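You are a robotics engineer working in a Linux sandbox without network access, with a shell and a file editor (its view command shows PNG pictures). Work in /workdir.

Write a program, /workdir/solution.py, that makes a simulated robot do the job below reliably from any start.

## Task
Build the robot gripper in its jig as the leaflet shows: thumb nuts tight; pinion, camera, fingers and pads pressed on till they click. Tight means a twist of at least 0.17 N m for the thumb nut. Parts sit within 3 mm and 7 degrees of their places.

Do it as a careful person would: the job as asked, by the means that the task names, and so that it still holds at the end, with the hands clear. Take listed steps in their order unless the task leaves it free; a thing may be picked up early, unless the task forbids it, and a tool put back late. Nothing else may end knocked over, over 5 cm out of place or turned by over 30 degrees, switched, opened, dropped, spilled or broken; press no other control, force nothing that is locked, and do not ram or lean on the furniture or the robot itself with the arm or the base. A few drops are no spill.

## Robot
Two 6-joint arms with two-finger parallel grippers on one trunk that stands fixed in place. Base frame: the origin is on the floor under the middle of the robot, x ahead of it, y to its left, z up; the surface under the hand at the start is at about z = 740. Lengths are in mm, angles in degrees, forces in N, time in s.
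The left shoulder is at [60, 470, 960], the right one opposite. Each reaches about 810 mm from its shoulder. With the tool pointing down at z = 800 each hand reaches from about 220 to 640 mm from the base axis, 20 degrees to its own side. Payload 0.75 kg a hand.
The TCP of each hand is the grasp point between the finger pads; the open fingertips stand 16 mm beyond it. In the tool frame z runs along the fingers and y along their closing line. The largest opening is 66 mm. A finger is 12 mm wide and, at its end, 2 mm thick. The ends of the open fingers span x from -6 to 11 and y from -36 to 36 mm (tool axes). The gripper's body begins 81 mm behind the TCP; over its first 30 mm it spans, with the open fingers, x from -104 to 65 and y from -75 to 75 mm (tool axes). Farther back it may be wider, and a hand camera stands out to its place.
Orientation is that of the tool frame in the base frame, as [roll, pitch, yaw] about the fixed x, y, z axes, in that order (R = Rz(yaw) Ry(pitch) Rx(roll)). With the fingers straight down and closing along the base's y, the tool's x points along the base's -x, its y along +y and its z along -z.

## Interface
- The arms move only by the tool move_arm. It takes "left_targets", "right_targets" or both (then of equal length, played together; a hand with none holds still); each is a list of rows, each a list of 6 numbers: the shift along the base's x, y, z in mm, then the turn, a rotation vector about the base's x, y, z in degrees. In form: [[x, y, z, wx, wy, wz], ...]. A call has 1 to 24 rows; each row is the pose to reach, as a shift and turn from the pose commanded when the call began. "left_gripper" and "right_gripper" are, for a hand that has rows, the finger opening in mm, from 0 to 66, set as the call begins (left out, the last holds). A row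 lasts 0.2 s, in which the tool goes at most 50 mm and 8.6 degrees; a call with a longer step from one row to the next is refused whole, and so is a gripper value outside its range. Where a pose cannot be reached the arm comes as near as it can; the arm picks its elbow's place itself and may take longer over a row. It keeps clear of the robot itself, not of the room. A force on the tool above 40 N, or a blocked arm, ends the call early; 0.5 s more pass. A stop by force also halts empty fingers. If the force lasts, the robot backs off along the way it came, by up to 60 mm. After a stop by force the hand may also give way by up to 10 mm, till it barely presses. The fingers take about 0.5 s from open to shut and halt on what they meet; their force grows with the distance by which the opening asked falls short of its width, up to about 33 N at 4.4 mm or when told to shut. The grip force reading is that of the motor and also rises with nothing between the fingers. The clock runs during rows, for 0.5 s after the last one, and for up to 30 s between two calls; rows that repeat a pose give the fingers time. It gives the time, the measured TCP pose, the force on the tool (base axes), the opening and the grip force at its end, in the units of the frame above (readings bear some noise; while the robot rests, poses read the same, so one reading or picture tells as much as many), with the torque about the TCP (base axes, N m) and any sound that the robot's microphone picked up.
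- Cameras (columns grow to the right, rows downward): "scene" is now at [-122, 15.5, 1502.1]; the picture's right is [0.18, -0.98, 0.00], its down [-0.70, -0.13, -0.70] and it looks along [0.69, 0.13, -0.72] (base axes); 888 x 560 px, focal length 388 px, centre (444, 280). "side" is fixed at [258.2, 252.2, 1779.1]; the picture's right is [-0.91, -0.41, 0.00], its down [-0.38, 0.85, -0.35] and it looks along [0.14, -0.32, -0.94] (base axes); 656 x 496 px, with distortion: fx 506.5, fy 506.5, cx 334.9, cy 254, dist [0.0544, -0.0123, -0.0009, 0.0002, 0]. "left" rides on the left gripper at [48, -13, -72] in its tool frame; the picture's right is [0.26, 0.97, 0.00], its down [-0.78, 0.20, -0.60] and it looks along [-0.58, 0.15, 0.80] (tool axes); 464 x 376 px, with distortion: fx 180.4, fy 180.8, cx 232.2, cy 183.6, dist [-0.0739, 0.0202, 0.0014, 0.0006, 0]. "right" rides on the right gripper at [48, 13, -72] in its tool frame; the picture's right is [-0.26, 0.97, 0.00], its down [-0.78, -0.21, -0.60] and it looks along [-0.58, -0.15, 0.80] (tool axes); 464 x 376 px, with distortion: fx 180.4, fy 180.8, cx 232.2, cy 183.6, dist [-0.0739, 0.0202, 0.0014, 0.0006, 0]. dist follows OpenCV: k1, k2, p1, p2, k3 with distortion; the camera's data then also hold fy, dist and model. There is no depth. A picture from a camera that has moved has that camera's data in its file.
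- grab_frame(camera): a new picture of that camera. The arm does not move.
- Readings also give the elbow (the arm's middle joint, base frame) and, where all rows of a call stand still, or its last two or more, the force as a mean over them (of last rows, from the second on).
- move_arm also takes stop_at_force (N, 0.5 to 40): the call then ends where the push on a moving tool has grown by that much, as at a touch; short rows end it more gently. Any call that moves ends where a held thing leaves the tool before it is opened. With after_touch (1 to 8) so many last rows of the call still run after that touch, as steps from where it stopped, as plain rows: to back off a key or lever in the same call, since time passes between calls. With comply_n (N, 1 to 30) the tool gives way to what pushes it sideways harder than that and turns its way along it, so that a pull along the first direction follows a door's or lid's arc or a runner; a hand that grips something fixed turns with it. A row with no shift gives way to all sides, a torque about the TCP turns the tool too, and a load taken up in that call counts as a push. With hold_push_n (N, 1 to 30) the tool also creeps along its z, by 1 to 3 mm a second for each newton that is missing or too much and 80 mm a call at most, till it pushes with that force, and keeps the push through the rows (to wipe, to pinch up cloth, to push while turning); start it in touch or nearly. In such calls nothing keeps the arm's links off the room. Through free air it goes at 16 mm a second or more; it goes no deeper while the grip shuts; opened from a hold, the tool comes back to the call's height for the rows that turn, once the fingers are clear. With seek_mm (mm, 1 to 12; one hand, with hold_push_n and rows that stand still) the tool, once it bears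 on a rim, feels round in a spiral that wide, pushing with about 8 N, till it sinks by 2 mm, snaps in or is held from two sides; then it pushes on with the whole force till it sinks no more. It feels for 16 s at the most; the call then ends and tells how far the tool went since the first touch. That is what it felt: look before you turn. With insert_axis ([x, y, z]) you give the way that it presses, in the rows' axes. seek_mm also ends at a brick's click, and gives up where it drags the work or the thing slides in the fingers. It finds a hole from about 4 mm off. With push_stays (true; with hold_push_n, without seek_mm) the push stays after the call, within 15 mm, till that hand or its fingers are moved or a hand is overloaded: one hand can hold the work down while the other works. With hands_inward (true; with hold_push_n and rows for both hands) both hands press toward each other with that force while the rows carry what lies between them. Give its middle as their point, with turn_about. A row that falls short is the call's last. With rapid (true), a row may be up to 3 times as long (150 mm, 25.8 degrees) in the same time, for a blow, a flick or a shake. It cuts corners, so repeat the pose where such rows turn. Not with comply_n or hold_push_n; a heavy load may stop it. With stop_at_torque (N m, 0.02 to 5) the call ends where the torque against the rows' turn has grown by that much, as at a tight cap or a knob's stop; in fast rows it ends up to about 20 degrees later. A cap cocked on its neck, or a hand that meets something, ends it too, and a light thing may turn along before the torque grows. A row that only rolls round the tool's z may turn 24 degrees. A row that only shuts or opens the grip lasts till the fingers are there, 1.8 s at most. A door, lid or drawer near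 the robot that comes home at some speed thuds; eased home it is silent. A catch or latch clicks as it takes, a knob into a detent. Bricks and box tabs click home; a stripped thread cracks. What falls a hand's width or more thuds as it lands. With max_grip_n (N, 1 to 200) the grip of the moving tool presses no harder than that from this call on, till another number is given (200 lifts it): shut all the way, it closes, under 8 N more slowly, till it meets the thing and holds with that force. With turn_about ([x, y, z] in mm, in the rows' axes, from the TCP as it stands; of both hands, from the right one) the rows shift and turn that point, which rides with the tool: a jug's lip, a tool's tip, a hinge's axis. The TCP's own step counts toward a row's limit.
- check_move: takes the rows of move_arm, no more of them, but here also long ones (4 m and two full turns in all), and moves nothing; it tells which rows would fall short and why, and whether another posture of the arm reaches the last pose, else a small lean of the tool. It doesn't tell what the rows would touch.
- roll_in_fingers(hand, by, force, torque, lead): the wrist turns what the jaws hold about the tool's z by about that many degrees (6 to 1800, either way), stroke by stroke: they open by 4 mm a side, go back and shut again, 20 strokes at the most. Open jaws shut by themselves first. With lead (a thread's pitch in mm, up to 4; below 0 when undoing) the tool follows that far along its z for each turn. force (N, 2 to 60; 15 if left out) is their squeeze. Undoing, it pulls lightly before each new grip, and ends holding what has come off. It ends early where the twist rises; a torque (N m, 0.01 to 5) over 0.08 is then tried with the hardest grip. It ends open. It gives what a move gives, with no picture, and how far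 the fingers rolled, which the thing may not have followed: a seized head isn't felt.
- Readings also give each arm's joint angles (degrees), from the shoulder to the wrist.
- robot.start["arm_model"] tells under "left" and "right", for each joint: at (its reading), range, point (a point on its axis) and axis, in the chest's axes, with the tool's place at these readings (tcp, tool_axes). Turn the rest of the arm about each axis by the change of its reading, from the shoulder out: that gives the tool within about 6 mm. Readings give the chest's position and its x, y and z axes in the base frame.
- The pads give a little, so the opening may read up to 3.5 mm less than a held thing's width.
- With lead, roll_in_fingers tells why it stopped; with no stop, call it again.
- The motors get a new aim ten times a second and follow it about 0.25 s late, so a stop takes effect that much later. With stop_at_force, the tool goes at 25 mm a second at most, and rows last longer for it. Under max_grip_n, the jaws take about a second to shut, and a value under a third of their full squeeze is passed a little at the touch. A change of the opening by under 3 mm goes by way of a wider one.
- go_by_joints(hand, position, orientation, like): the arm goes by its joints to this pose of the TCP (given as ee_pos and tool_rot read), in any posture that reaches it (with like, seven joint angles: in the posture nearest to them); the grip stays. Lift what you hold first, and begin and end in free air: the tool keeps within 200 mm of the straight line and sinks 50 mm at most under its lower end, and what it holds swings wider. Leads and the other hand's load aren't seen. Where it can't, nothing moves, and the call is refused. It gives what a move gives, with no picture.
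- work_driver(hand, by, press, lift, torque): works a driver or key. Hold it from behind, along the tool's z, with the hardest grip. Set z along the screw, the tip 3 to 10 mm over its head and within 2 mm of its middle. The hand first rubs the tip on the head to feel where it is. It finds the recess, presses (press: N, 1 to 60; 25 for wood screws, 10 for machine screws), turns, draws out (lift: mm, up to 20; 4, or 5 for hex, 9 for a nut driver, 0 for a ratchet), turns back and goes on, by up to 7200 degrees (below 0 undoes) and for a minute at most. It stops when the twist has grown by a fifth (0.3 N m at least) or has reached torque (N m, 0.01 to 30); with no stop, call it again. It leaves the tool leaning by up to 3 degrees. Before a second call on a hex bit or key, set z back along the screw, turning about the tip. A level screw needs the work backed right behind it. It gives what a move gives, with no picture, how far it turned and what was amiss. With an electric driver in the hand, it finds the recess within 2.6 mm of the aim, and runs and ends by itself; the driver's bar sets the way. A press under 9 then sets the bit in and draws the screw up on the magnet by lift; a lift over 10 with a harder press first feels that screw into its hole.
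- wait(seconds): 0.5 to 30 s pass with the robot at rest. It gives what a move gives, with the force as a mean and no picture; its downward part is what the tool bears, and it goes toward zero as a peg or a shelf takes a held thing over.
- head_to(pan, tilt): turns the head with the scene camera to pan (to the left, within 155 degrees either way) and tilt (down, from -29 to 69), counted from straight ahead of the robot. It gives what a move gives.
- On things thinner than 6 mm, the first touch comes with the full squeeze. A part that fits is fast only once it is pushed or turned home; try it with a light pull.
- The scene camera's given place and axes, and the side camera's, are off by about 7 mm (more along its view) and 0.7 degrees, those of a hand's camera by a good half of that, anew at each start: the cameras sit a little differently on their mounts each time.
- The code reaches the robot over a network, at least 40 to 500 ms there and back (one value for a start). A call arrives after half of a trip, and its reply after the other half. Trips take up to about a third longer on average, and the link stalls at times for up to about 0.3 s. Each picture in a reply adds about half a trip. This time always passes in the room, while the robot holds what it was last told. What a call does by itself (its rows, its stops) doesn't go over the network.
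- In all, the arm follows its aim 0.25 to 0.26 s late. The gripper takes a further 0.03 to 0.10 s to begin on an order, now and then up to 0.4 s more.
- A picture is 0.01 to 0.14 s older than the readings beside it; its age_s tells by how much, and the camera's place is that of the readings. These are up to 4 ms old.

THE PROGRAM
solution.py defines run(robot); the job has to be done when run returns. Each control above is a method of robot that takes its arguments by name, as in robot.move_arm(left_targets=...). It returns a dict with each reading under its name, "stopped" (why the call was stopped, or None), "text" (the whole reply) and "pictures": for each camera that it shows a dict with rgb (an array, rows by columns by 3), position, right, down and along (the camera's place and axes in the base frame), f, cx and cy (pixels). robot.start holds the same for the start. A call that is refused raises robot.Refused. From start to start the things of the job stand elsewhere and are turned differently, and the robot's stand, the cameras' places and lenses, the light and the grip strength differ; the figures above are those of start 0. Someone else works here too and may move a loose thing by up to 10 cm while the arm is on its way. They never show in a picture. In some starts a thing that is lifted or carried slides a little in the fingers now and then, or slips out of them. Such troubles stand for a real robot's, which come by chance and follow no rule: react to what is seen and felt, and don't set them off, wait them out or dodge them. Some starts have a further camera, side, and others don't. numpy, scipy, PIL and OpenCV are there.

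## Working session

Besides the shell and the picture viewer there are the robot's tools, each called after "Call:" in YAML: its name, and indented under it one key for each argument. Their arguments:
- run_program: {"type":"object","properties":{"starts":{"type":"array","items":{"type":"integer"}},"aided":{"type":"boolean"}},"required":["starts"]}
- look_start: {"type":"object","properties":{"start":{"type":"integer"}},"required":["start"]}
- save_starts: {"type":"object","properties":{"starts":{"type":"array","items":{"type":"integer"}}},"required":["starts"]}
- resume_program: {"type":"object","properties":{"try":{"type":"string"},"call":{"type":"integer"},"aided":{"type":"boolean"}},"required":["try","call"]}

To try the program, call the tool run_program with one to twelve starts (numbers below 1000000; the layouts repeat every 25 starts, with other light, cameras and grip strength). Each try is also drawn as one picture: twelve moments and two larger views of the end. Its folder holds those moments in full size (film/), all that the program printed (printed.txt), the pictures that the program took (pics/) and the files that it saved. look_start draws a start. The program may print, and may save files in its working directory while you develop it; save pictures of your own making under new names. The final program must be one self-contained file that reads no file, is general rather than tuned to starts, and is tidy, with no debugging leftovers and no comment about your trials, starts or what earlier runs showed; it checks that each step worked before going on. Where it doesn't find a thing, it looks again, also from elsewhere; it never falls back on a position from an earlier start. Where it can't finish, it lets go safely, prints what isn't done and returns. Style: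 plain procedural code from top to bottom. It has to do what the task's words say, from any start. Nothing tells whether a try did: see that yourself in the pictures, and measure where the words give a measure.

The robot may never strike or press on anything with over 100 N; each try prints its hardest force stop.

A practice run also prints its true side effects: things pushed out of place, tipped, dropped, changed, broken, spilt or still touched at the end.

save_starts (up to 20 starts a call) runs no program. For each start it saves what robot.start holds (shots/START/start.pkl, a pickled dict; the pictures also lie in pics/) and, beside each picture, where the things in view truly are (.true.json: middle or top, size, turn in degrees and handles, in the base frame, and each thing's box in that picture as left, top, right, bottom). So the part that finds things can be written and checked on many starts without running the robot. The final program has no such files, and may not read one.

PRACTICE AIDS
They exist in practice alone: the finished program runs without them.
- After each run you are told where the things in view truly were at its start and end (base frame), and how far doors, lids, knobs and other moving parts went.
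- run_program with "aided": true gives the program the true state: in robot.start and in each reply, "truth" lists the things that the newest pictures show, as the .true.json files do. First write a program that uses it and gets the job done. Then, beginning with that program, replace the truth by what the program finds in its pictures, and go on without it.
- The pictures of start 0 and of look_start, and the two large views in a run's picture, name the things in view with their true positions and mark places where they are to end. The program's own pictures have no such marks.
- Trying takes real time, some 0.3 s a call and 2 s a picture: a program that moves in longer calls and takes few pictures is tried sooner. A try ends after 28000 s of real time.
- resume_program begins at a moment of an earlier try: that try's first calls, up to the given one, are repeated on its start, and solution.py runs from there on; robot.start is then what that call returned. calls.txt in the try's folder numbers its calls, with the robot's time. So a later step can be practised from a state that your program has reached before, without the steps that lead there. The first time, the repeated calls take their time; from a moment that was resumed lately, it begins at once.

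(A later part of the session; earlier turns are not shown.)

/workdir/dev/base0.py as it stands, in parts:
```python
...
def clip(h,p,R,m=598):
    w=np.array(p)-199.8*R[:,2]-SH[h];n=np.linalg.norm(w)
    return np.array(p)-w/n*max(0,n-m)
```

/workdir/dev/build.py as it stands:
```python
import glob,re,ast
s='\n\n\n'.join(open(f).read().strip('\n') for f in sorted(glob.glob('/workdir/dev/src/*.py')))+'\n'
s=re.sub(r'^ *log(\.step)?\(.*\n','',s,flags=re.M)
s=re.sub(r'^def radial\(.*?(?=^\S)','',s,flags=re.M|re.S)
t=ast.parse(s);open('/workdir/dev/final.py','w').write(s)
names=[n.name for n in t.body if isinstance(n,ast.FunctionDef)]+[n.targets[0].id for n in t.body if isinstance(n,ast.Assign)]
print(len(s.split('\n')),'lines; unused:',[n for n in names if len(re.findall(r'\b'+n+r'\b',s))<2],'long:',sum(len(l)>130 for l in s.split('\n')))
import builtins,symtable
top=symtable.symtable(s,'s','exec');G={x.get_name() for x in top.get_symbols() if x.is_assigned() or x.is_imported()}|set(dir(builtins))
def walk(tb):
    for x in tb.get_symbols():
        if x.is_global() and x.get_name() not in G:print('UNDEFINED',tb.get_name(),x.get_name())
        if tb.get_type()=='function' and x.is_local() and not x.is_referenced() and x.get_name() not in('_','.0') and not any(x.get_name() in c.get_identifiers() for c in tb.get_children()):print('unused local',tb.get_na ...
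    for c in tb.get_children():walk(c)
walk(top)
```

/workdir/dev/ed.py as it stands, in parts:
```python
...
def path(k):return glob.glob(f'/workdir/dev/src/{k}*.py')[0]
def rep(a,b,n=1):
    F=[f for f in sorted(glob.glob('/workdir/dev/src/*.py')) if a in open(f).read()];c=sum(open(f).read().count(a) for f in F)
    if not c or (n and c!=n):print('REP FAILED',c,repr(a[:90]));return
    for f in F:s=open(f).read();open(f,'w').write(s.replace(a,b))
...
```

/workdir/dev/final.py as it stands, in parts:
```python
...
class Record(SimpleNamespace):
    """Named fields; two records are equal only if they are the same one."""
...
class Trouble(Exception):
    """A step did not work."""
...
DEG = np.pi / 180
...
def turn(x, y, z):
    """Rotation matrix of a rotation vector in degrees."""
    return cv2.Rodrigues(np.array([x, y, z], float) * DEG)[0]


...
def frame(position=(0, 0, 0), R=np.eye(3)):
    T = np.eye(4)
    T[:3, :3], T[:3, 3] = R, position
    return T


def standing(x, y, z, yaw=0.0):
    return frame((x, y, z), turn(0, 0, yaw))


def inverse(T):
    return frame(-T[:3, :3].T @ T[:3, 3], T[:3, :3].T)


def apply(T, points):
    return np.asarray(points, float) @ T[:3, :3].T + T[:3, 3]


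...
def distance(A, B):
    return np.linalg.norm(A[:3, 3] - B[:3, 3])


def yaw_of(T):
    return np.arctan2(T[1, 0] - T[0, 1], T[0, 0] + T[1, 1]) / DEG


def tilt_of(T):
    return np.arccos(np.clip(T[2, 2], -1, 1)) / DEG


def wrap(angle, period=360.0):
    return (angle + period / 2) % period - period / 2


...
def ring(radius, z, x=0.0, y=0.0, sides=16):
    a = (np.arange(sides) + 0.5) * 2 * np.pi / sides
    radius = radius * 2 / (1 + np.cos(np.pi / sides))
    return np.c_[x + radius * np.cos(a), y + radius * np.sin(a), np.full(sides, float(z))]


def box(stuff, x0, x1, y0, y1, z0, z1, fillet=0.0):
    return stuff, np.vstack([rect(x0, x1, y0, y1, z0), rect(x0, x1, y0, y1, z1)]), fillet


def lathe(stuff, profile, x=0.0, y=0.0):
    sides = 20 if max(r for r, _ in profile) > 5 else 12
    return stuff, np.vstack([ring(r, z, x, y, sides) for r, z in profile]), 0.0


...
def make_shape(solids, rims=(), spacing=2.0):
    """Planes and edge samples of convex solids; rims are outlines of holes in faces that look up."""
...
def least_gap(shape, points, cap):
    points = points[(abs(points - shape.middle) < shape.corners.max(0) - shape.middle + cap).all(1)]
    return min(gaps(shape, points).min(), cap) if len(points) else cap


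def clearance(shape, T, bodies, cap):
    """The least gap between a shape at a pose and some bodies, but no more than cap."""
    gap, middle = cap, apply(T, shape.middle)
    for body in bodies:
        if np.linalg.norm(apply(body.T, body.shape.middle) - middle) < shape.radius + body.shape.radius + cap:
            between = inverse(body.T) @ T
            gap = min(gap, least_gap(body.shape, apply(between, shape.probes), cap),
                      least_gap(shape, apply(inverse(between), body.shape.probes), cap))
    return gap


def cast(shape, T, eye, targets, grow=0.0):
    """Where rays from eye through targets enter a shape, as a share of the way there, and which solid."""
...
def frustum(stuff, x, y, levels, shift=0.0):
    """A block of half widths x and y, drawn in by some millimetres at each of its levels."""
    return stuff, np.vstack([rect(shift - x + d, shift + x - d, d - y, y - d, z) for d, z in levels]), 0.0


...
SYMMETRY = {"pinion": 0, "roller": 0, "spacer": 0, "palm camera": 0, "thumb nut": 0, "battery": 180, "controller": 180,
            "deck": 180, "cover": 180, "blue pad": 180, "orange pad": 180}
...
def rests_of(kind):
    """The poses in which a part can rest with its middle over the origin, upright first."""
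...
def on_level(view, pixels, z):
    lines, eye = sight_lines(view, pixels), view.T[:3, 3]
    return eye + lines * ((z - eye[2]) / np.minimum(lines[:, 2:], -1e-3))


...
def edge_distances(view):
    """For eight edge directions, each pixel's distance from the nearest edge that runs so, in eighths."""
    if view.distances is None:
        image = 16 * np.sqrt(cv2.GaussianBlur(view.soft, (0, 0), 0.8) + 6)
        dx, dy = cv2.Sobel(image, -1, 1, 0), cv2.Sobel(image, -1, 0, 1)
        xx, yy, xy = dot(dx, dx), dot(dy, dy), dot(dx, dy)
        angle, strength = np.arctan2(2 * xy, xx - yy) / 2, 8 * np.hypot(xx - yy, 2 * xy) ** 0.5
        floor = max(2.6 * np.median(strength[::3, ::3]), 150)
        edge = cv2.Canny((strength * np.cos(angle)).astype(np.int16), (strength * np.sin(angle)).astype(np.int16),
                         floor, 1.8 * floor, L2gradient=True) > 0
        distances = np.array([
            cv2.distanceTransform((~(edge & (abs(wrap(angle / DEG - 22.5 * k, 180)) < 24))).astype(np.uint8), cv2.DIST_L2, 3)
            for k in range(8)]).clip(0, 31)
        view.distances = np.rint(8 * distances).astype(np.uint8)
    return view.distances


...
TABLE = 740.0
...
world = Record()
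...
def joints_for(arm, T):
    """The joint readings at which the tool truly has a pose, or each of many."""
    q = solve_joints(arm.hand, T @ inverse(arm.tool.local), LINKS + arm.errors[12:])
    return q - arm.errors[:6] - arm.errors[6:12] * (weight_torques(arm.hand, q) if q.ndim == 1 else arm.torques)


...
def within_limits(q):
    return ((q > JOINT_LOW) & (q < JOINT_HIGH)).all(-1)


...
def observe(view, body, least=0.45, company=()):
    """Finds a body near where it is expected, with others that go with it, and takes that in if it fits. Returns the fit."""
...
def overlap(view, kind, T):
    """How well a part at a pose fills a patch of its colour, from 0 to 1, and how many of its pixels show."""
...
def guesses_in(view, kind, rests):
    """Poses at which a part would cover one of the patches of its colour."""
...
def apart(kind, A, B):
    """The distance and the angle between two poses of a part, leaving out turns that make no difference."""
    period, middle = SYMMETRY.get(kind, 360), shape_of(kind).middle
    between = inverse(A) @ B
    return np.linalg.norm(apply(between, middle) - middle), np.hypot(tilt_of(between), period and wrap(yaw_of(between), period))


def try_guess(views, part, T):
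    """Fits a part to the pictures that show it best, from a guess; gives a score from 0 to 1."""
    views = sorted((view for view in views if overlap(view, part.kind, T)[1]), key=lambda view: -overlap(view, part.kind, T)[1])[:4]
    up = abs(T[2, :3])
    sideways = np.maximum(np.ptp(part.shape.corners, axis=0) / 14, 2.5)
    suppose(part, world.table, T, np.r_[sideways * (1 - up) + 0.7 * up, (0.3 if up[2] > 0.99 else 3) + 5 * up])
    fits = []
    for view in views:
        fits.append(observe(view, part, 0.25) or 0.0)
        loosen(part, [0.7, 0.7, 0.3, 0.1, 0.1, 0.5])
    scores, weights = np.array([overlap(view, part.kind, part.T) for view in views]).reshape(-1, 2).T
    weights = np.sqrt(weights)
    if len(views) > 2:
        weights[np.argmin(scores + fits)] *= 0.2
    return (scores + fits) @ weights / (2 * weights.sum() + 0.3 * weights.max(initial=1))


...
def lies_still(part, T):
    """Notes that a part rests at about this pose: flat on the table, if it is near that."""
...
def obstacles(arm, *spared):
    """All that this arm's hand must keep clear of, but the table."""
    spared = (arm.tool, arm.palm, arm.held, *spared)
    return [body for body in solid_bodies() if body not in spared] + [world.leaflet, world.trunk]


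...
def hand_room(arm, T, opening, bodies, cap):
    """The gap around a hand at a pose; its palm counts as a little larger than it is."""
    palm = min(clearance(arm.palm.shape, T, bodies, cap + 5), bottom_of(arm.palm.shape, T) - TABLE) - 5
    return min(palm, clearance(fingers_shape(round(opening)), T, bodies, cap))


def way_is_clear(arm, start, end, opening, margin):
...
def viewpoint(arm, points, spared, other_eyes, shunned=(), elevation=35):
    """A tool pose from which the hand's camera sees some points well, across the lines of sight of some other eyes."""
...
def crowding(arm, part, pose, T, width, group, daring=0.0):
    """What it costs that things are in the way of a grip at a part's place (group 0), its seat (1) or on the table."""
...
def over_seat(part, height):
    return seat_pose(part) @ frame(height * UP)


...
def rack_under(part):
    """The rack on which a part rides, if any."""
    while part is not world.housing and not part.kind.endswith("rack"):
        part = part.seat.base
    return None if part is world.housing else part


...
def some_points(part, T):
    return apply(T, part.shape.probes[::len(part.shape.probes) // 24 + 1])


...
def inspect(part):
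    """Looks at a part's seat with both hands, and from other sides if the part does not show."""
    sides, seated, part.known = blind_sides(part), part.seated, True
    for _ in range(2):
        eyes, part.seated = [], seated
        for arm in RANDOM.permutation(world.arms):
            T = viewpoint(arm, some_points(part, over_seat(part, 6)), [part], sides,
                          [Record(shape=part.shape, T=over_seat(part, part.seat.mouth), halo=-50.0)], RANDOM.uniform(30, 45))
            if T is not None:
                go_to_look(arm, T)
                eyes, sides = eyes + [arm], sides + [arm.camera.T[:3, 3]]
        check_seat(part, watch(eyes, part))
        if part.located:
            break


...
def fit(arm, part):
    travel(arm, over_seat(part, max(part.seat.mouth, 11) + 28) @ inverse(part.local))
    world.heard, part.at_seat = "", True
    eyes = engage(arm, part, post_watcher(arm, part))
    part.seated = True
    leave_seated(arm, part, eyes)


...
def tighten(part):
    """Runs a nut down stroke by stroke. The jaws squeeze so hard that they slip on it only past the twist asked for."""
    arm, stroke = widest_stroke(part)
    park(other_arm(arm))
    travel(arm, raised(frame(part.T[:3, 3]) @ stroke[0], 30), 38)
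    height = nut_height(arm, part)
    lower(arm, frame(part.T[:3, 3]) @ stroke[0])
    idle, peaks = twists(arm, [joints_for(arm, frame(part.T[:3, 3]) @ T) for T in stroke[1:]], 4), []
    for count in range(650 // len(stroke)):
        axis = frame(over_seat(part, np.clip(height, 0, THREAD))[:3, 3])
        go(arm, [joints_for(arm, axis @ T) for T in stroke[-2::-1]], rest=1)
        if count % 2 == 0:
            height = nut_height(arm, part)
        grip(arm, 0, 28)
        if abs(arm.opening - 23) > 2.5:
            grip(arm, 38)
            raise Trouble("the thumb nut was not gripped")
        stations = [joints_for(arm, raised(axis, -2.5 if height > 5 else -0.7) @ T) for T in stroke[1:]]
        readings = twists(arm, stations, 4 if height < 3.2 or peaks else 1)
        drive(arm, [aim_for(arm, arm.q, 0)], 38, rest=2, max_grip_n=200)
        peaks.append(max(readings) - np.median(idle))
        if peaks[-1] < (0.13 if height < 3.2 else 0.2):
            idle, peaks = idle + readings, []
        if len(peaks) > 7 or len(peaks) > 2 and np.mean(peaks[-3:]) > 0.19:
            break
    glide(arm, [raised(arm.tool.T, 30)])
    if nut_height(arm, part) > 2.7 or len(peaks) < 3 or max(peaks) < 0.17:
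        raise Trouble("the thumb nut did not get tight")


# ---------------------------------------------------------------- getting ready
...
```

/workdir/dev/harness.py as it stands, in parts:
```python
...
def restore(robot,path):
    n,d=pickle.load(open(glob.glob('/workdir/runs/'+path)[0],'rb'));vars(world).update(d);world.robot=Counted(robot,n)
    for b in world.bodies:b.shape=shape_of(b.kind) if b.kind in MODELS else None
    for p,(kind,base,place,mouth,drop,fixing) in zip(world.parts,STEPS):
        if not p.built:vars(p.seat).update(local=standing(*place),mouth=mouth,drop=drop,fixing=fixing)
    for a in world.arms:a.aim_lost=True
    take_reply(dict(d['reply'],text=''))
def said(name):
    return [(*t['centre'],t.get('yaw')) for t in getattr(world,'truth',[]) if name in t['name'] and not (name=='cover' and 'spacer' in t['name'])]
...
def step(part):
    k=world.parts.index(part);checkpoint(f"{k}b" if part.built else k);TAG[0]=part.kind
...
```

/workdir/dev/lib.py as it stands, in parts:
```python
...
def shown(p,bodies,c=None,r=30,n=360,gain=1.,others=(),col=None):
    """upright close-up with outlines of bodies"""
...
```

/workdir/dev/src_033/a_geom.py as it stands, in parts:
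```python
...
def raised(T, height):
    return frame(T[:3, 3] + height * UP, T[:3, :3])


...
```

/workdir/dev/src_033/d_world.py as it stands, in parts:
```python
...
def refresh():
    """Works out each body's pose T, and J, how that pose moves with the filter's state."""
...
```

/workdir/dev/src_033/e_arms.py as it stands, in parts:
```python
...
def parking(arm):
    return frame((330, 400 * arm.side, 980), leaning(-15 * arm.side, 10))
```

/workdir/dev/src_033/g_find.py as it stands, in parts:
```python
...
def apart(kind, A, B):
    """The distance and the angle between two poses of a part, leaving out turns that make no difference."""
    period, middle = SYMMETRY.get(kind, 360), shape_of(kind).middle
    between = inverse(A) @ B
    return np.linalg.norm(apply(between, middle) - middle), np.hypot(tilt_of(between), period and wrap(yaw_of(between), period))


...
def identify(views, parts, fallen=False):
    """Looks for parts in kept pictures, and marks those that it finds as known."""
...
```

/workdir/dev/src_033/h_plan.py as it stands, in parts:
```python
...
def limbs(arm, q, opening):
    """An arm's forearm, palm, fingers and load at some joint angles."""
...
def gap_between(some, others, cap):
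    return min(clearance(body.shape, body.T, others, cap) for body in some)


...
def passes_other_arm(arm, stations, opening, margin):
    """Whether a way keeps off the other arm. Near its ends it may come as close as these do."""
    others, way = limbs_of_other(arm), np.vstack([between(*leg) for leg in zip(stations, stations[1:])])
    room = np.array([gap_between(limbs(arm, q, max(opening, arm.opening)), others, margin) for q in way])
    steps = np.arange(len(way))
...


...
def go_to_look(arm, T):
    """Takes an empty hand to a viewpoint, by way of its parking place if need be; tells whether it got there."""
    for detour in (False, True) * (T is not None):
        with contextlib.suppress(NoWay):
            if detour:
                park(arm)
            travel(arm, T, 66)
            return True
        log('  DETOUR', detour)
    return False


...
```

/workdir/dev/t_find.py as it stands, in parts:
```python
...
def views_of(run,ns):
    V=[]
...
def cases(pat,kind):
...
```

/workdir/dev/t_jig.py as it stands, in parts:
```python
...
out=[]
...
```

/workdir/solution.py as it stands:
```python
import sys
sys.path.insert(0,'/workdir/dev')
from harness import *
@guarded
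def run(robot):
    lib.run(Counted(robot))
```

```bash
cd /workdir && df -h /workdir | tail -1; cat dev/ed.py; dev/e <<'E'
rep("""        if part.known:
            log('PART', part.kind, round(part.score, 2), part.T[:3, 3], round(yaw_of(part.T)), round(tilt_of(part.T)), said(part.kind))
""","""        log('PART', part.kind, part.known, part.T[:3, 3], round(yaw_of(part.T)), round(tilt_of(part.T)), said(part.kind))
""")
rep("""            part.known, part.score = True, score
            lies_still(part, T)
    return found
""","""            part.known = True
            log('  score', kind, round(score, 2))
            lies_still(part, T)
""")
rep("""            log('TROUBLE', trouble)
""","""            log('TROUBLE', trouble)
            print(f"Mishap: {trouble}.")
""")
rep("""

PIXEL_SHIFT = 0.5
""","")
rep("""- PIXEL_SHIFT,""","""- 0.5,""")
rep("""

RANDOM = np.random.default_rng(0)
""","")
rep("""DEG = np.pi / 180
""","""DEG = np.pi / 180
RANDOM = np.random.default_rng(0)
""")
E
python dev/build.py | grep -v "unused local"; awk 'length>120 {print FNR": "length": "$0}' dev/final.py | wc -l;  awk 'length>120 {print FNR": "$0}' dev/final.py
```

```text
/dev/vda        252G   12G   70G  15% /
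import glob,re
def path(k):return glob.glob(f'/workdir/dev/src/{k}*.py')[0]
def rep(a,b,n=1):
    F=[f for f in sorted(glob.glob('/workdir/dev/src/*.py')) if a in open(f).read()];c=sum(open(f).read().count(a) for f in F)
    if not c or (n and c!=n):print('REP FAILED',c,repr(a[:90]));return
    for f in F:s=open(f).read();open(f,'w').write(s.replace(a,b))
def fn(text,name=None):
    """replace (or delete, with text='') the top-level function of that name"""
    name=name or re.search(r'def (\w+)',text).group(1)
    for f in glob.glob('/workdir/dev/src/*.py'):
        s=open(f).read();m=re.search(r'^(@[^\n]*\n)?def '+name+r'\(.*?(?=^\S|\Z)',s,re.S|re.M)
        if m:open(f,'w').write(s[:m.start()]+(text.strip('\n')+'\n\n\n' if text else '')+s[m.end():]);return
    print('FN FAILED',name)
2280 lines; unused: ['run'] long: 4
38
227:     knuckle = [(17.5 + 9.9 * np.sin(a), y, -50 + 9.9 * np.cos(a)) for a in np.arange(-10, 170, 15) * DEG for y in (6.3, 26.6)]
235:     camera = apply(frame((55, 15 * side, -82), turn(0, 0, 15 * side) @ turn(0, -37, 0)), box("", -9, 9, -9, 9, -9, 9)[1])
273:     return [frustum("black", 19.85, 9.85, [(0.8, 0), (0, 0.8), (0, 8.8)]), box("red", -19.85, 19.85, -9.85, 9.85, 8.8, 28.6),
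306:     return [lathe("brass", [(7.45, 0), (7.45, 11.8)]), lathe("brass", [(11.7, 11.8), (11.7, 21.8)])], [ring(2.85, 21.8, sides=12)]
422:             free[free] = cast(body.shape, body.T, eye, points[free], -0.08 if body is own else body.halo)[0] > limit[free]
493:             cv2.distanceTransform((~(edge & (abs(wrap(angle / DEG - 22.5 * k, 180)) < 24))).astype(np.uint8), cv2.DIST_L2, 3)
1002:     """Finds a body near where it is expected, with others that go with it, and takes that in if it fits. Returns the fit."""
1159:                     T[:3, 3] += spot - on_level(view, np.array([moments["m10"], moments["m01"]]) / moments["m00"], level)[0]
1162:         peaks = (scores >= np.roll(scores, 1)) & (scores >= np.roll(scores, -1)) & (scores > max(scores.max() - 0.1, 0.25))
1170:     return np.linalg.norm(apply(between, middle) - middle), np.hypot(tilt_of(between), period and wrap(yaw_of(between), period))
1175:     views = sorted((view for view in views if overlap(view, part.kind, T)[1]), key=lambda view: -overlap(view, part.kind, T)[1])[:4]
1197:     rests = [rest @ standing(0, 0, 0, yaw) for rest in rests_of(part.kind) for yaw in range(0, 360, SYMMETRY.get(part.kind, 360) or 2)]
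1212:         for _, T in sorted((guess for view in views for guess in guesses_in(view, kind, rests)), key=lambda guess: -guess[0]):
1300:         if way_is_clear(arm, start, end, width, margin) and passes_other_arm(arm, [arm.q, start, end, goal], width, margin + 14):
1336:     heel = poses @ np.array([(-106, y, z, 1) for y in (-22, 22) for z in (-95, -117)] + [(-23, y, -90, 1) for y in (-70, 70)]).T
1366:             near = np.isfinite(cost) & (np.linalg.norm(spots - apply(body.T, body.shape.middle), axis=1) < body.shape.radius + 24)
1368:     screens, order = [body for body in bodies if body not in spared], np.argsort(cost)[:min(np.isfinite(cost).sum(), 200)]
1373:         if all(hand_room(arm, T, 66, bodies, 16) >= 16 and gap_between(limbs(arm, joints_for(arm, T), 66), others, 20) >= 20
1391:          "cover": [(0, 0, 1.2, 0, 58, 0), (-30, 0, 1.2, 0, 58, 3)] + [(0, 2, 6.6, way, 6, 4) for way in range(40, 141, 25)],
1493:     """The first hop of the best way to bring a part to its seat, or away from another; whim leads to new and bolder ways."""
1498:     for spot, rest in itertools.product(free_spots(part)[:24 if upright else 10], rests_of(part.kind)[:1 if upright else None]):
1518:     checked, goals = set(), [k for k, T in enumerate(places) if k > 1 and distance(T, away_from.T) > 170] if away_from else [1]
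1524:             return Record(arm=world.arms[side], start=poses[start] @ spin, hold=inverse(spin) @ holds[hold], width=widths[hold],
1527:             cost[side, k, hold] += crowding(world.arms[side], part, poses[k], poses[k] @ holds[hold], widths[hold], groups[k],
1606:     """Allows for a sudden shift of a part in the fingers, on the table or with its rack; tells whether it can make one."""
1619:     """Observes a body in some pictures and gives its mean fit; where that is poor, it tries whether the body has shifted."""
1640:             poses = (T for T in poses if within_limits(joints_for(arm, T)) and hand_room(arm, T, 66, obstacles(arm), 20) >= 20)
1658:             T = viewpoint(arm, some_points(part, part.T), [part], [view.T[:3, 3] for view in views], elevation=elevation)
1667:     """Looks for a part where it was last known to be, and then all over the table, until it has seen it from close by."""
1688:         if np.linalg.norm(step[:2]) > 1.7 * slack + max(-step[2], 0) / 4 or np.linalg.norm(step[3:]) > 1.3 * slack or step[2] > 2.5:
1764:     poses = np.array([standing(*spot, TABLE, yaw) @ rests_of(part.kind)[0] for spot in free_spots(part) for yaw in range(0, 360, 15)])
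1785:     sides = [apply(poses[1] @ inverse(part.local), arm.camera.local[:3, 3])] + [watcher.camera.T[:3, 3]] * (watcher in eyes)
1811:         observe(view, world.housing, company=[world.jig] + [part for part in built if not rack or rack_under(part) is not rack])
1849:                           [Record(shape=part.shape, T=over_seat(part, part.seat.mouth), halo=-50.0)], RANDOM.uniform(30, 45))
1948:         if misses > 7 or room < -4 or not within_limits(joints_for(arm, over_seat(part, rim + 11) @ inverse(part.local))):
1970:     """Slides a held part with its rack along the housing, to a little beyond its place if it is known to spring back."""
2141:     world.trunk = Record(shape=make_shape([box("robot", -200, 182, -560, 560, 740, 837)], spacing=100), T=np.eye(4), halo=0.0)
2214:     near = [other for other in world.parts if other is not part and other.known and not other.built and not other.at_seat]
```

```bash
cd /workdir && cp dev/final.py /tmp/final_before.py && dev/e <<'E'
rep("""    knuckle = [(17.5 + 9.9 * np.sin(a), y, -50 + 9.9 * np.cos(a)) for a in np.arange(-10, 170, 15) * DEG for y in (6.3, 26.6)]
""","""    knuckle = [(17.5 + 9.9 * np.sin(a), y, -50 + 9.9 * np.cos(a))
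               for a in np.arange(-10, 170, 15) * DEG for y in (6.3, 26.6)]
""")
rep("""    camera = apply(frame((55, 15 * side, -82), turn(0, 0, 15 * side) @ turn(0, -37, 0)), box("", -9, 9, -9, 9, -9, 9)[1])
""","""    mount = frame((55, 15 * side, -82), turn(0, 0, 15 * side) @ turn(0, -37, 0))
    camera = apply(mount, box("", -9, 9, -9, 9, -9, 9)[1])
""")
rep("""    return [frustum("black", 19.85, 9.85, [(0.8, 0), (0, 0.8), (0, 8.8)]), box("red", -19.85, 19.85, -9.85, 9.85, 8.8, 28.6),
            box("black", -19.85, 19.85, -9.85, 9.85, 28.6, 39), lathe("black", [(5.6, 39), (5.6, 44.4)], 10),
""","""    return [frustum("black", 19.85, 9.85, [(0.8, 0), (0, 0.8), (0, 8.8)]),
            box("red", -19.85, 19.85, -9.85, 9.85, 8.8, 28.6),
            box("black", -19.85, 19.85, -9.85, 9.85, 28.6, 39),
            lathe("black", [(5.6, 39), (5.6, 44.4)], 10),
""")
rep("""    return [lathe("brass", [(7.45, 0), (7.45, 11.8)]), lathe("brass", [(11.7, 11.8), (11.7, 21.8)])], [ring(2.85, 21.8, sides=12)]
""","""    solids = [lathe("brass", [(7.45, 0), (7.45, 11.8)]), lathe("brass", [(11.7, 11.8), (11.7, 21.8)])]
    return solids, [ring(2.85, 21.8, sides=12)]
""")
rep("""            free[free] = cast(body.shape, body.T, eye, points[free], -0.08 if body is own else body.halo)[0] > limit[free]
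""","""            halo = -0.08 if body is own else body.halo
            free[free] = cast(body.shape, body.T, eye, points[free], halo)[0] > limit[free]
""")
rep("""        distances = np.array([
            cv2.distanceTransform((~(edge & (abs(wrap(angle / DEG - 22.5 * k, 180)) < 24))).astype(np.uint8), cv2.DIST_L2, 3)
            for k in range(8)]).clip(0, 31)
        view.distances = np.rint(8 * distances).astype(np.uint8)
""","""        by_direction = [edge & (abs(wrap(angle / DEG - 22.5 * k, 180)) < 24) for k in range(8)]
        distances = np.array([cv2.distanceTransform((~mask).astype(np.uint8), cv2.DIST_L2, 3) for mask in by_direction])
        view.distances = np.rint(8 * distances.clip(0, 31)).astype(np.uint8)
""")
rep("""Finds a body near where it is expected, with others that go with it, and takes that in if it fits. Returns the fit.""",
    """Finds a body and its company near where they are expected, takes that in if it fits, and gives the fit.""")
rep("""                    T[:3, 3] += spot - on_level(view, np.array([moments["m10"], moments["m01"]]) / moments["m00"], level)[0]
""","""                    painted_centre = np.array([moments["m10"], moments["m01"]]) / moments["m00"]
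                    T[:3, 3] += spot - on_level(view, painted_centre, level)[0]
""")
rep("""        peaks = (scores >= np.roll(scores, 1)) & (scores >= np.roll(scores, -1)) & (scores > max(scores.max() - 0.1, 0.25))
""","""        peaks = (scores >= np.roll(scores, 1)) & (scores >= np.roll(scores, -1))
        peaks &= scores > max(scores.max() - 0.1, 0.25)
""")
rep("""    between = inverse(A) @ B
    return np.linalg.norm(apply(between, middle) - middle), np.hypot(tilt_of(between), period and wrap(yaw_of(between), period))
""","""    change = inverse(A) @ B
    spin = wrap(yaw_of(change), period) if period else 0
    return np.linalg.norm(apply(change, middle) - middle), np.hypot(tilt_of(change), spin)
""")
rep("""            between = inverse(body.T) @ T
            gap = min(gap, least_gap(body.shape, apply(between, shape.probes), cap),
                      least_gap(shape, apply(inverse(between), body.shape.probes), cap))
""","""            relative = inverse(body.T) @ T
            gap = min(gap, least_gap(body.shape, apply(relative, shape.probes), cap),
                      least_gap(shape, apply(inverse(relative), body.shape.probes), cap))
""")
rep("""    views = sorted((view for view in views if overlap(view, part.kind, T)[1]), key=lambda view: -overlap(view, part.kind, T)[1])[:4]
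""","""    shown = {view: overlap(view, part.kind, T)[1] for view in views}
    views = sorted((view for view in views if shown[view]), key=lambda view: -shown[view])[:4]
""")
rep("""    rests = [rest @ standing(0, 0, 0, yaw) for rest in rests_of(part.kind) for yaw in range(0, 360, SYMMETRY.get(part.kind, 360) or 2)]
""","""    yaws = range(0, 360, SYMMETRY.get(part.kind, 360) or 2)
    rests = [rest @ standing(0, 0, 0, yaw) for rest in rests_of(part.kind) for yaw in yaws]
""")
rep("""        for _, T in sorted((guess for view in views for guess in guesses_in(view, kind, rests)), key=lambda guess: -guess[0]):
""","""        guesses = [guess for view in views for guess in guesses_in(view, kind, rests)]
        for _, T in sorted(guesses, key=lambda guess: -guess[0]):
""")
rep("""        if way_is_clear(arm, start, end, width, margin) and passes_other_arm(arm, [arm.q, start, end, goal], width, margin + 14):
""","""        if (way_is_clear(arm, start, end, width, margin)
                and passes_other_arm(arm, [arm.q, start, end, goal], width, margin + 14)):
""")
rep("""    heel = poses @ np.array([(-106, y, z, 1) for y in (-22, 22) for z in (-95, -117)] + [(-23, y, -90, 1) for y in (-70, 70)]).T
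""","""    heel_corners = [(-106, y, z, 1) for y in (-22, 22) for z in (-95, -117)] + [(-23, y, -90, 1) for y in (-70, 70)]
    heel = poses @ np.array(heel_corners).T
""")
rep("""            near = np.isfinite(cost) & (np.linalg.norm(spots - apply(body.T, body.shape.middle), axis=1) < body.shape.radius + 24)
""","""            near = np.linalg.norm(spots - apply(body.T, body.shape.middle), axis=1) < body.shape.radius + 24
            near &= np.isfinite(cost)
""")
rep("""    screens, order = [body for body in bodies if body not in spared], np.argsort(cost)[:min(np.isfinite(cost).sum(), 200)]
""","""    screens = [body for body in bodies if body not in spared]
    order = np.argsort(cost)[:min(np.isfinite(cost).sum(), 200)]
""")
rep("""        if all(hand_room(arm, T, 66, bodies, 16) >= 16 and gap_between(limbs(arm, joints_for(arm, T), 66), others, 20) >= 20
""","""        if all(hand_room(arm, T, 66, bodies, 16) >= 16
               and gap_between(limbs(arm, joints_for(arm, T), 66), others, 20) >= 20
""")
rep("""         "cover": [(0, 0, 1.2, 0, 58, 0), (-30, 0, 1.2, 0, 58, 3)] + [(0, 2, 6.6, way, 6, 4) for way in range(40, 141, 25)],
""","""         "cover": [(0, 0, 1.2, 0, 58, 0), (-30, 0, 1.2, 0, 58, 3),
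                   *((0, 2, 6.6, way, 6, 4) for way in range(40, 141, 25))],
""")
rep('''"""The first hop of the best way to bring a part to its seat, or away from another; whim leads to new and bolder ways."""''',
    '''"""The first hop of the best way of a part to its seat, or away from another; whim leads to new and bolder ways."""''')
rep("""    for spot, rest in itertools.product(free_spots(part)[:24 if upright else 10], rests_of(part.kind)[:1 if upright else None]):
""","""    spots, rests = free_spots(part)[:24 if upright else 10], rests_of(part.kind)[:1 if upright else None]
    for spot, rest in itertools.product(spots, rests):
""")
rep("""    checked, goals = set(), [k for k, T in enumerate(places) if k > 1 and distance(T, away_from.T) > 170] if away_from else [1]
""","""    goals = [k for k, T in enumerate(places) if k > 1 and distance(T, away_from.T) > 170] if away_from else [1]
    checked = set()
""")
rep("""            return Record(arm=world.arms[side], start=poses[start] @ spin, hold=inverse(spin) @ holds[hold], width=widths[hold],
                          goal=places[groups[end]], last=groups[end] == 1)
""","""            return Record(arm=world.arms[side], start=poses[start] @ spin, hold=inverse(spin) @ holds[hold],
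                          width=widths[hold], goal=places[groups[end]], last=groups[end] == 1)
""")
rep("""            cost[side, k, hold] += crowding(world.arms[side], part, poses[k], poses[k] @ holds[hold], widths[hold], groups[k],
                                            min(2 * whim, 6))
""","""            cost[side, k, hold] += crowding(world.arms[side], part, poses[k], poses[k] @ holds[hold], widths[hold],
                                            groups[k], min(2 * whim, 6))
""")
rep('''"""Allows for a sudden shift of a part in the fingers, on the table or with its rack; tells whether it can make one."""''',
    '''"""Allows for a sudden shift of a part in the fingers, on the table or with its rack; tells if it can shift."""''')
rep('''"""Observes a body in some pictures and gives its mean fit; where that is poor, it tries whether the body has shifted."""''',
    '''"""Observes a body in some pictures and gives its mean fit; where that is poor, it tries a shifted pose too."""''')
rep("""            poses = (T for T in poses if within_limits(joints_for(arm, T)) and hand_room(arm, T, 66, obstacles(arm), 20) >= 20)
""","""            poses = (T for T in poses
                     if within_limits(joints_for(arm, T)) and hand_room(arm, T, 66, obstacles(arm), 20) >= 20)
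""")
rep("""            T = viewpoint(arm, some_points(part, part.T), [part], [view.T[:3, 3] for view in views], elevation=elevation)
""","""            eyes = [view.T[:3, 3] for view in views]
            T = viewpoint(arm, some_points(part, part.T), [part], eyes, elevation=elevation)
""")
rep('''"""Looks for a part where it was last known to be, and then all over the table, until it has seen it from close by."""''',
    '''"""Looks for a part where it was last seen, and then all over the table, until it has seen it from close by."""''')
rep("""        if np.linalg.norm(step[:2]) > 1.7 * slack + max(-step[2], 0) / 4 or np.linalg.norm(step[3:]) > 1.3 * slack or step[2] > 2.5:
""","""        beside = np.linalg.norm(step[:2]) > 1.7 * slack + max(-step[2], 0) / 4
        if beside or np.linalg.norm(step[3:]) > 1.3 * slack or step[2] > 2.5:
""")
rep("""    poses = np.array([standing(*spot, TABLE, yaw) @ rests_of(part.kind)[0] for spot in free_spots(part) for yaw in range(0, 360, 15)])
""","""    poses = np.array([standing(*spot, TABLE, yaw) @ rests_of(part.kind)[0]
                      for spot in free_spots(part) for yaw in range(0, 360, 15)])
""")
rep("""    sides = [apply(poses[1] @ inverse(part.local), arm.camera.local[:3, 3])] + [watcher.camera.T[:3, 3]] * (watcher in eyes)
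""","""    sides = [apply(poses[1] @ inverse(part.local), arm.camera.local[:3, 3])]
    if watcher in eyes:
        sides.append(watcher.camera.T[:3, 3])
""")
rep("""    for view in views:
        observe(view, world.housing, company=[world.jig] + [part for part in built if not rack or rack_under(part) is not rack])
""","""    company = [world.jig] + [part for part in built if not rack or rack_under(part) is not rack]
    for view in views:
        observe(view, world.housing, company=company)
""")
rep("""            T = viewpoint(arm, some_points(part, over_seat(part, 6)), [part], sides,
                          [Record(shape=part.shape, T=over_seat(part, part.seat.mouth), halo=-50.0)], RANDOM.uniform(30, 45))
""","""            if_stuck = Record(shape=part.shape, T=over_seat(part, part.seat.mouth), halo=-50.0)
            T = viewpoint(arm, some_points(part, over_seat(part, 6)), [part], sides, [if_stuck], RANDOM.uniform(30, 45))
""")
rep("""        if misses > 7 or room < -4 or not within_limits(joints_for(arm, over_seat(part, rim + 11) @ inverse(part.local))):
""","""        in_reach = within_limits(joints_for(arm, over_seat(part, rim + 11) @ inverse(part.local)))
        if misses > 7 or room < -4 or not in_reach:
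""")
rep('''"""Slides a held part with its rack along the housing, to a little beyond its place if it is known to spring back."""''',
    '''"""Slides a held part with its rack along the housing, to a little beyond its place if it springs back."""''')
rep("""    world.trunk = Record(shape=make_shape([box("robot", -200, 182, -560, 560, 740, 837)], spacing=100), T=np.eye(4), halo=0.0)
""","""    trunk = make_shape([box("robot", -200, 182, -560, 560, 740, 837)], spacing=100)
    world.trunk = Record(shape=trunk, T=np.eye(4), halo=0.0)
""")
rep("""    near = [other for other in world.parts if other is not part and other.known and not other.built and not other.at_seat]
    for other in sorted(near, key""","""    loose = [other for other in world.parts if other is not part and other.known and not (other.built or other.at_seat)]
    for other in sorted(loose, key""")
rep("""        raise Trouble("the thumb nut did not get tight")
""","""        raise Trouble("the thumb nut did not get tight")
    print(f"A thumb nut is tight at {max(peaks):.2f} N m.")
""")
rep("""    for detour in (False, True) * (T is not None):
""","""    if T is None:
        return False
    for detour in (False, True):
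""")
E
python dev/build.py | grep -v "unused local"; awk 'length>120 {print FNR": "$0}' dev/final.py; python dev/build.py | grep "unused local" | tr '\n' ';'; cat dev/all; cat dev/t_dry.py
```

```text
2311 lines; unused: ['run'] long: 0
unused local lathe x;unused local lathe y;unused local lathe sides;unused local make_shape number;unused local make_shape keep;unused local make_shape owners;unused local finger_solids opening;unused local finger_solids blade;unused local finger_solids knuckle;unused local finger_solids root;unused local frustum x;unused local frustum y;unused local frustum shift;unused local pad_model x;unused local pad_model y;unused local edge_distances edge;unused local search picked;unused local weight_torques lumps;unused local drive begin;unused local colours hue;unused local colour_mask view;unused local lies_still yaws;unused local identify rests;unused local obstacles arm;unused local things_around part;unused local passes_other_arm opening;unused local passes_other_arm others;unused local viewpoint spared;unused local free_spots part;unused local free_spots taken;unused local plan_hop spot;unused local look view;unused local mean_fit body;unused local survey spot;unused local ease_home aside;unused local engage trim;unused local tighten axis;unused local find_near view;#!/bin/bash
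cd /workdir; python dev/t_all.py $1 $(seq 0 12) > /tmp/a.txt 2>&1 & python dev/t_all.py $1 $(seq 13 24) > /tmp/b.txt 2>&1; wait; cat /tmp/a.txt /tmp/b.txt | grep -v '^[0-9]* [-0-9]* $'
"""dry run: all travels and viewpoints of the whole job, without the robot"""
import sys;sys.path.insert(0,'/workdir/dev')
from t_all import *
import collections
C=collections.Counter();G=[99,'']
def go(arm,stations,opening=None,*a,**k):
    if opening is not None:arm.opening=opening;arm.tool.shape=fingers_shape(round(opening))
    o=limbs_of_other(arm)
    for q in stations:
        if distance(other_arm(arm).tool.T,parking(other_arm(arm)))>40:
          for x in between(arm.q,q):
            g=gap_between(limbs(arm,x,arm.opening),o,30)
            if g<G[0]:G[:]=round(g),TAG[0]
        arm.q=q
    arm.torques=weight_torques(arm.hand,arm.q);refresh()
lib.go=go
def lg(*a):C[' '.join(map(str,a)).strip()]+=1
lib.log=lg
_vp=lib.viewpoint
def vp(*a,**k):
    T=_vp(*a,**k);C['vp']+=1
    if T is None and len(a)>4:C['none '+TAG[0]]+=1
    return T
lib.viewpoint=vp
lib.snap=lambda arm:Record(T=arm.camera.T);lib.keep_view=lambda v:v;lib.watch=lambda *a:[]
def cs(part,v):part.located=True
lib.check_seat=cs
def release(arm,p):
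    hang(p,world.table,np.zeros(6));arm.held=None;go(arm,[arm.q],min(arm.opening+8,66));glide(arm,[raised(arm.tool.T,top_of(p.shape,p.T)-bottom_of(arm.tool.shape,arm.tool.T)+15)])
for s in map(int,sys.argv[1:]):
    world_of(s);C.clear();G[:]=99,'';t=time.process_time()
    for p in order_of_work():
      TAG[0]=p.kind
      try:
        if p.built:inspect(p);continue
        if p.known:
          close_views(p)
          for k in range(6):
            for m in range(6):
                try:h=plan_hop(p,.8*m);break
                except NoGrip:C['nogrip '+p.kind]+=1;h=None
            if not h:break
            a=h.arm;lies_still(p,h.start);park(other_arm(a));travel(a,raised(p.T@h.hold,50),h.width+8);glide(a,[p.T@h.hold],h.width);a.held=p;hang(p,a.tool,np.zeros(6));glide(a,[raised(a.tool.T,20)])
            if h.last:
                travel(a,over_seat(p,max(p.seat.mouth,11)+28)@inverse(p.local));e=post_watcher(a,p)
                for _ in range(3):glide(a,[over_seat(p,p.seat.mouth+15)@inverse(p.local)]);e=post_watcher(a,p,e)
                glide(a,[seat_pose(p)@inverse(p.local)]);release(a,p);break
            travel(a,raised(h.goal,25)@inverse(p.local));glide(a,[h.goal@inverse(p.local)]);release(a,p)
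        if p.seat.fixing=='screw':
            a,st=widest_stroke(p);park(other_arm(a));travel(a,raised(frame(p.T[:3,3])@st[0],30),38);glide(a,[raised(frame(p.T[:3,3])@st[-1],30)])
      except Trouble as e:
        C[f'TROUBLE {p.kind} {e}']+=1
        for a in world.arms:a.held=None;a.q=joints_for(a,parking(a))
      suppose(p,p.seat.base,seat_pose(p),np.zeros(6));p.known=p.built=p.seated=True
    try:[park(a) for a in world.arms]
    except Trouble:C['END']+=1
    print(s,'gap',G,dict(C),round(time.process_time()-t),flush=True)
```

View /workdir/dev/leaflet.png

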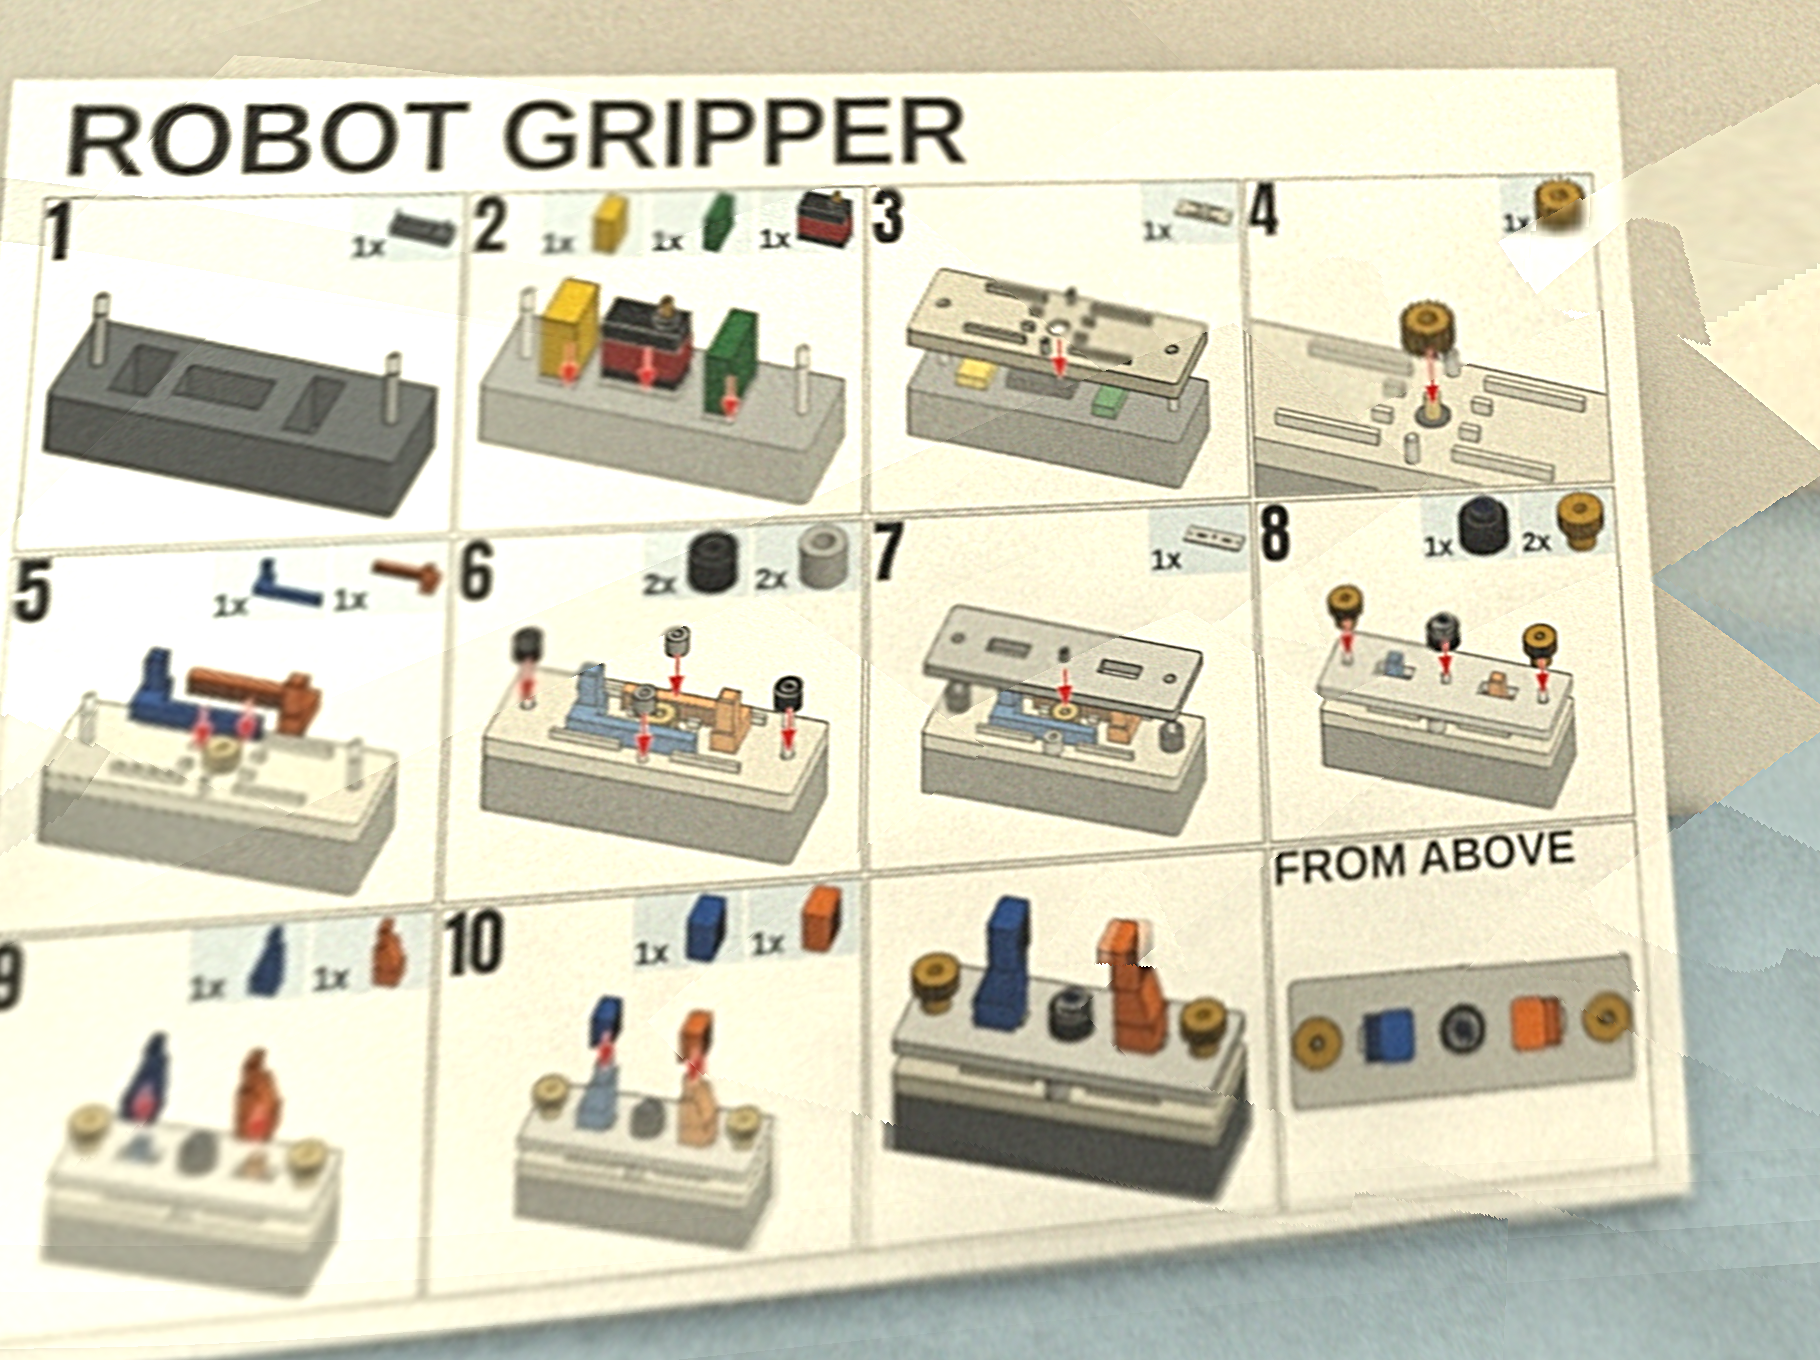

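```bash
cd /workdir && (timeout 500 python dev/t_dry.py 6 > /tmp/d1.txt 2>&1 &) ; head -30 dev/t_find.py; timeout 300 python dev/t_jig.py 2>&1 | tail -5; cat /tmp/d1.txt; grep -nE "log|said|truth|open\(|pickle" dev/final.py
```

```text
"""t_find.py RUNS kind fallen : identify() on recorded close views and surveys"""
import sys,re,os;sys.path.insert(0,'/workdir/dev');os.chdir('/tmp')
from harness import *
def views_of(run,ns):
    V=[]
    for p in stream(run,ns):
        v=pview(p);v.camera=Record(T=v.T,J=0,parent=world.table,tint=world.arms[p['cam']=='right'].camera.tint);c=None
        for b in pbodies(p):
            if b.shape.solids[0][0]=='robot' and project(v,apply(b.T,b.shape.middle))[1]>20:c=paint(v,b.shape,b.T,c)
        v.open=1-grown(c,3);v.n=p['n'];V.append(v)
    return V
def cases(pat,kind):
    for d in sorted(glob.glob(f'/workdir/runs/{pat}*')):
        run=d.split('/')[-1];f=open(d+'/pics.pks','rb');ts=[]
        try:
            while True:ts.append(pickle.load(f)['t'])
        except EOFError:ts=np.array(ts)
        for l in open(d+'/log.txt'):
            if 'CHECKPOINT' in l:
                k=int(l.split()[2]);first=True
                if k==0:n=np.searchsorted(ts,float(l[1:l.index(']')])+.6);sv=list(range(n-18,n))
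            m=re.match(r'\[(\d+)\] PART ([a-z ]+) ',l)
            if m and first and kind in ('',m.group(2).split()[-1]):
                first=False;n=np.searchsorted(ts,int(m.group(1))+.6);yield run,k,[n-2,n-1]
                if sv and os.environ.get('SV'):yield run,-k,sv;sv=None
if __name__=='__main__':
  for run,k,ns in cases(sys.argv[1],sys.argv[2]):
    restore(Record(start=None,Refused=None),f'{run}/cp_{max(k,0)}.pkl');p=world.parts[abs(k)]
    for a in world.arms:a.q=joints_for(a,raised(parking(a),200))
    refresh();P=[q for q in world.parts if q.kind==p.kind] if k<0 else [p]
0:[207,-76,1,98,92] 1:[215,-64,-2,98,92] 2:[182,-40,9,98,93] 3:[185,6,5,99,92] 4:[152,-113,-3,98,93] 5:[178,90,6,99,92] DIFF [0 0 0 0 0] 6:[178,-105,-5,98,91] 7:[171,2,9,99,93] 8:[152,58,2,98,91] 9:[159,-120,-1,98,92] 10:[160,5,-3,99,94] 11:[153,80,0,98,92] 12:[200,-31,4,98,93] 13:[190,-111,11,98,91] 14:[147,-79,1,98,93] 15:[139,10,1,99,95] 16:[146,-7,2,98,92] 17:[169,18,9,99,92] 18:[184,-11,8,99,94] 19:[143,3,-1,98,93] 20:[152,11,3,99,92] 21:[200,112,-5,99,92] 22:[162,-11,4,98,90] 23:[168,-79,6,98,89] 24:[194,4,4,98,91] 26:[215,-66,-2,97,91] 29:[154,-111,-2,99,94] 30:[177,91,7,99,95] 31:[179,-102,-5,98,94] 32:[170,0,9,98,93] 34:[160,-120,-1,98,93] 35:[159,7,-2,98,92] 38:[188,-113,10,98,95] 40:[137,9,1,98,93] 41:[146,-5,3,98,92] 42:[171,16,9,98,92] 43:[184,-12,7,98,91] 44:[143,4,-1,98,93] 45:[153,10,3,98,93] 46:[198,113,-4,98,93] 47:[162,-12,4,98,90] 50:[206,-77,1,98,91] 51:[212,-64,-2,97,90] 52:[181,-40,10,98,93] 54:[154,-112,-2,98,93] 55:[178,91,7,98,89] 59:[161,-120,-1,99,93] 64:[148,-78,1,98,94] 65:[139,7,0,99,93] 67:[170,17,9,98,92] 68:[185,-11,7,98,95] 70:[151,12,3,98,93] 73:[169,-81,5,98,93] 75:[206,-78,1,98,92]
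1050:    """Each pixel's red against green and green against blue, and its brightness, as logarithms."""
1051:    red, green, blue = np.log(view.soft + 8).transpose(2, 0, 1)
1149:    _, _, stats, centres = cv2.connectedComponentsWithStats(cv2.morphologyEx(mask, cv2.MORPH_CLOSE, np.ones((2, 2))))
```

```bash
cd /workdir && sleep 45; cat /tmp/d1.txt; timeout 200 python dev/t_find.py 033_start51 "" 2>&1 | head -8; cp -r dev/src dev/src_034; cp dev/final.py solution.py; python -c "
import ast;ast.parse(open('/workdir/solution.py').read());print('ok')"
```

```text
6 gap [20, 'servo'] {'vp': 122, 'DETOUR False': 3} 56
Traceback (most recent call last):
  File "/workdir/dev/t_find.py", line 31, in <module>
    F=identify(views_of(run,ns),P,int(sys.argv[3]));s=int(run.split('start')[1])
                                      ~~~~~~~~^^^
IndexError: list index out of range
ok
```

```bash
cd /workdir && cat > /tmp/smoke.py <<'E'
import sys;sys.path.insert(0,'/workdir/dev')
from t_find import *
for run,k,ns in list(cases('033_start51',''))[:19]:
    restore(Record(start=None,Refused=None),f'{run}/cp_{max(k,0)}.pkl');p=world.parts[abs(k)]
    for a in world.arms:a.q=joints_for(a,raised(parking(a),200))
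    refresh();T=p.T;identify(views_of(run,ns),[p],0);print(p.kind,p.known,np.round(apart(p.kind,T,p.T),1))
E
sed -i "s/k=int(l.split()\[2\]);first/k=int(l.split()[2].rstrip('b'));first/" dev/t_find.py; timeout 300 python /tmp/smoke.py
```

```text
battery True [0.6 0.6]
controller True [1. 0.]
servo True [0.6 0.1]
deck True [0.2 0. ]
pinion True [0.9 0. ]
blue rack True [2.3 0.5]
orange rack True [2.8 0. ]
spacer True [1.4 0. ]
spacer True [1.1 0. ]
roller True [0.9 0. ]
roller True [4.2 0. ]
cover True [1.  0.3]
palm camera True [2. 0.]
thumb nut True [1.8 0. ]
thumb nut True [2.5 0. ]
blue finger True [1.9 1.1]
orange finger True [1.5 0.4]
blue pad True [2.  1.2]
orange pad True [1. 0.]
```

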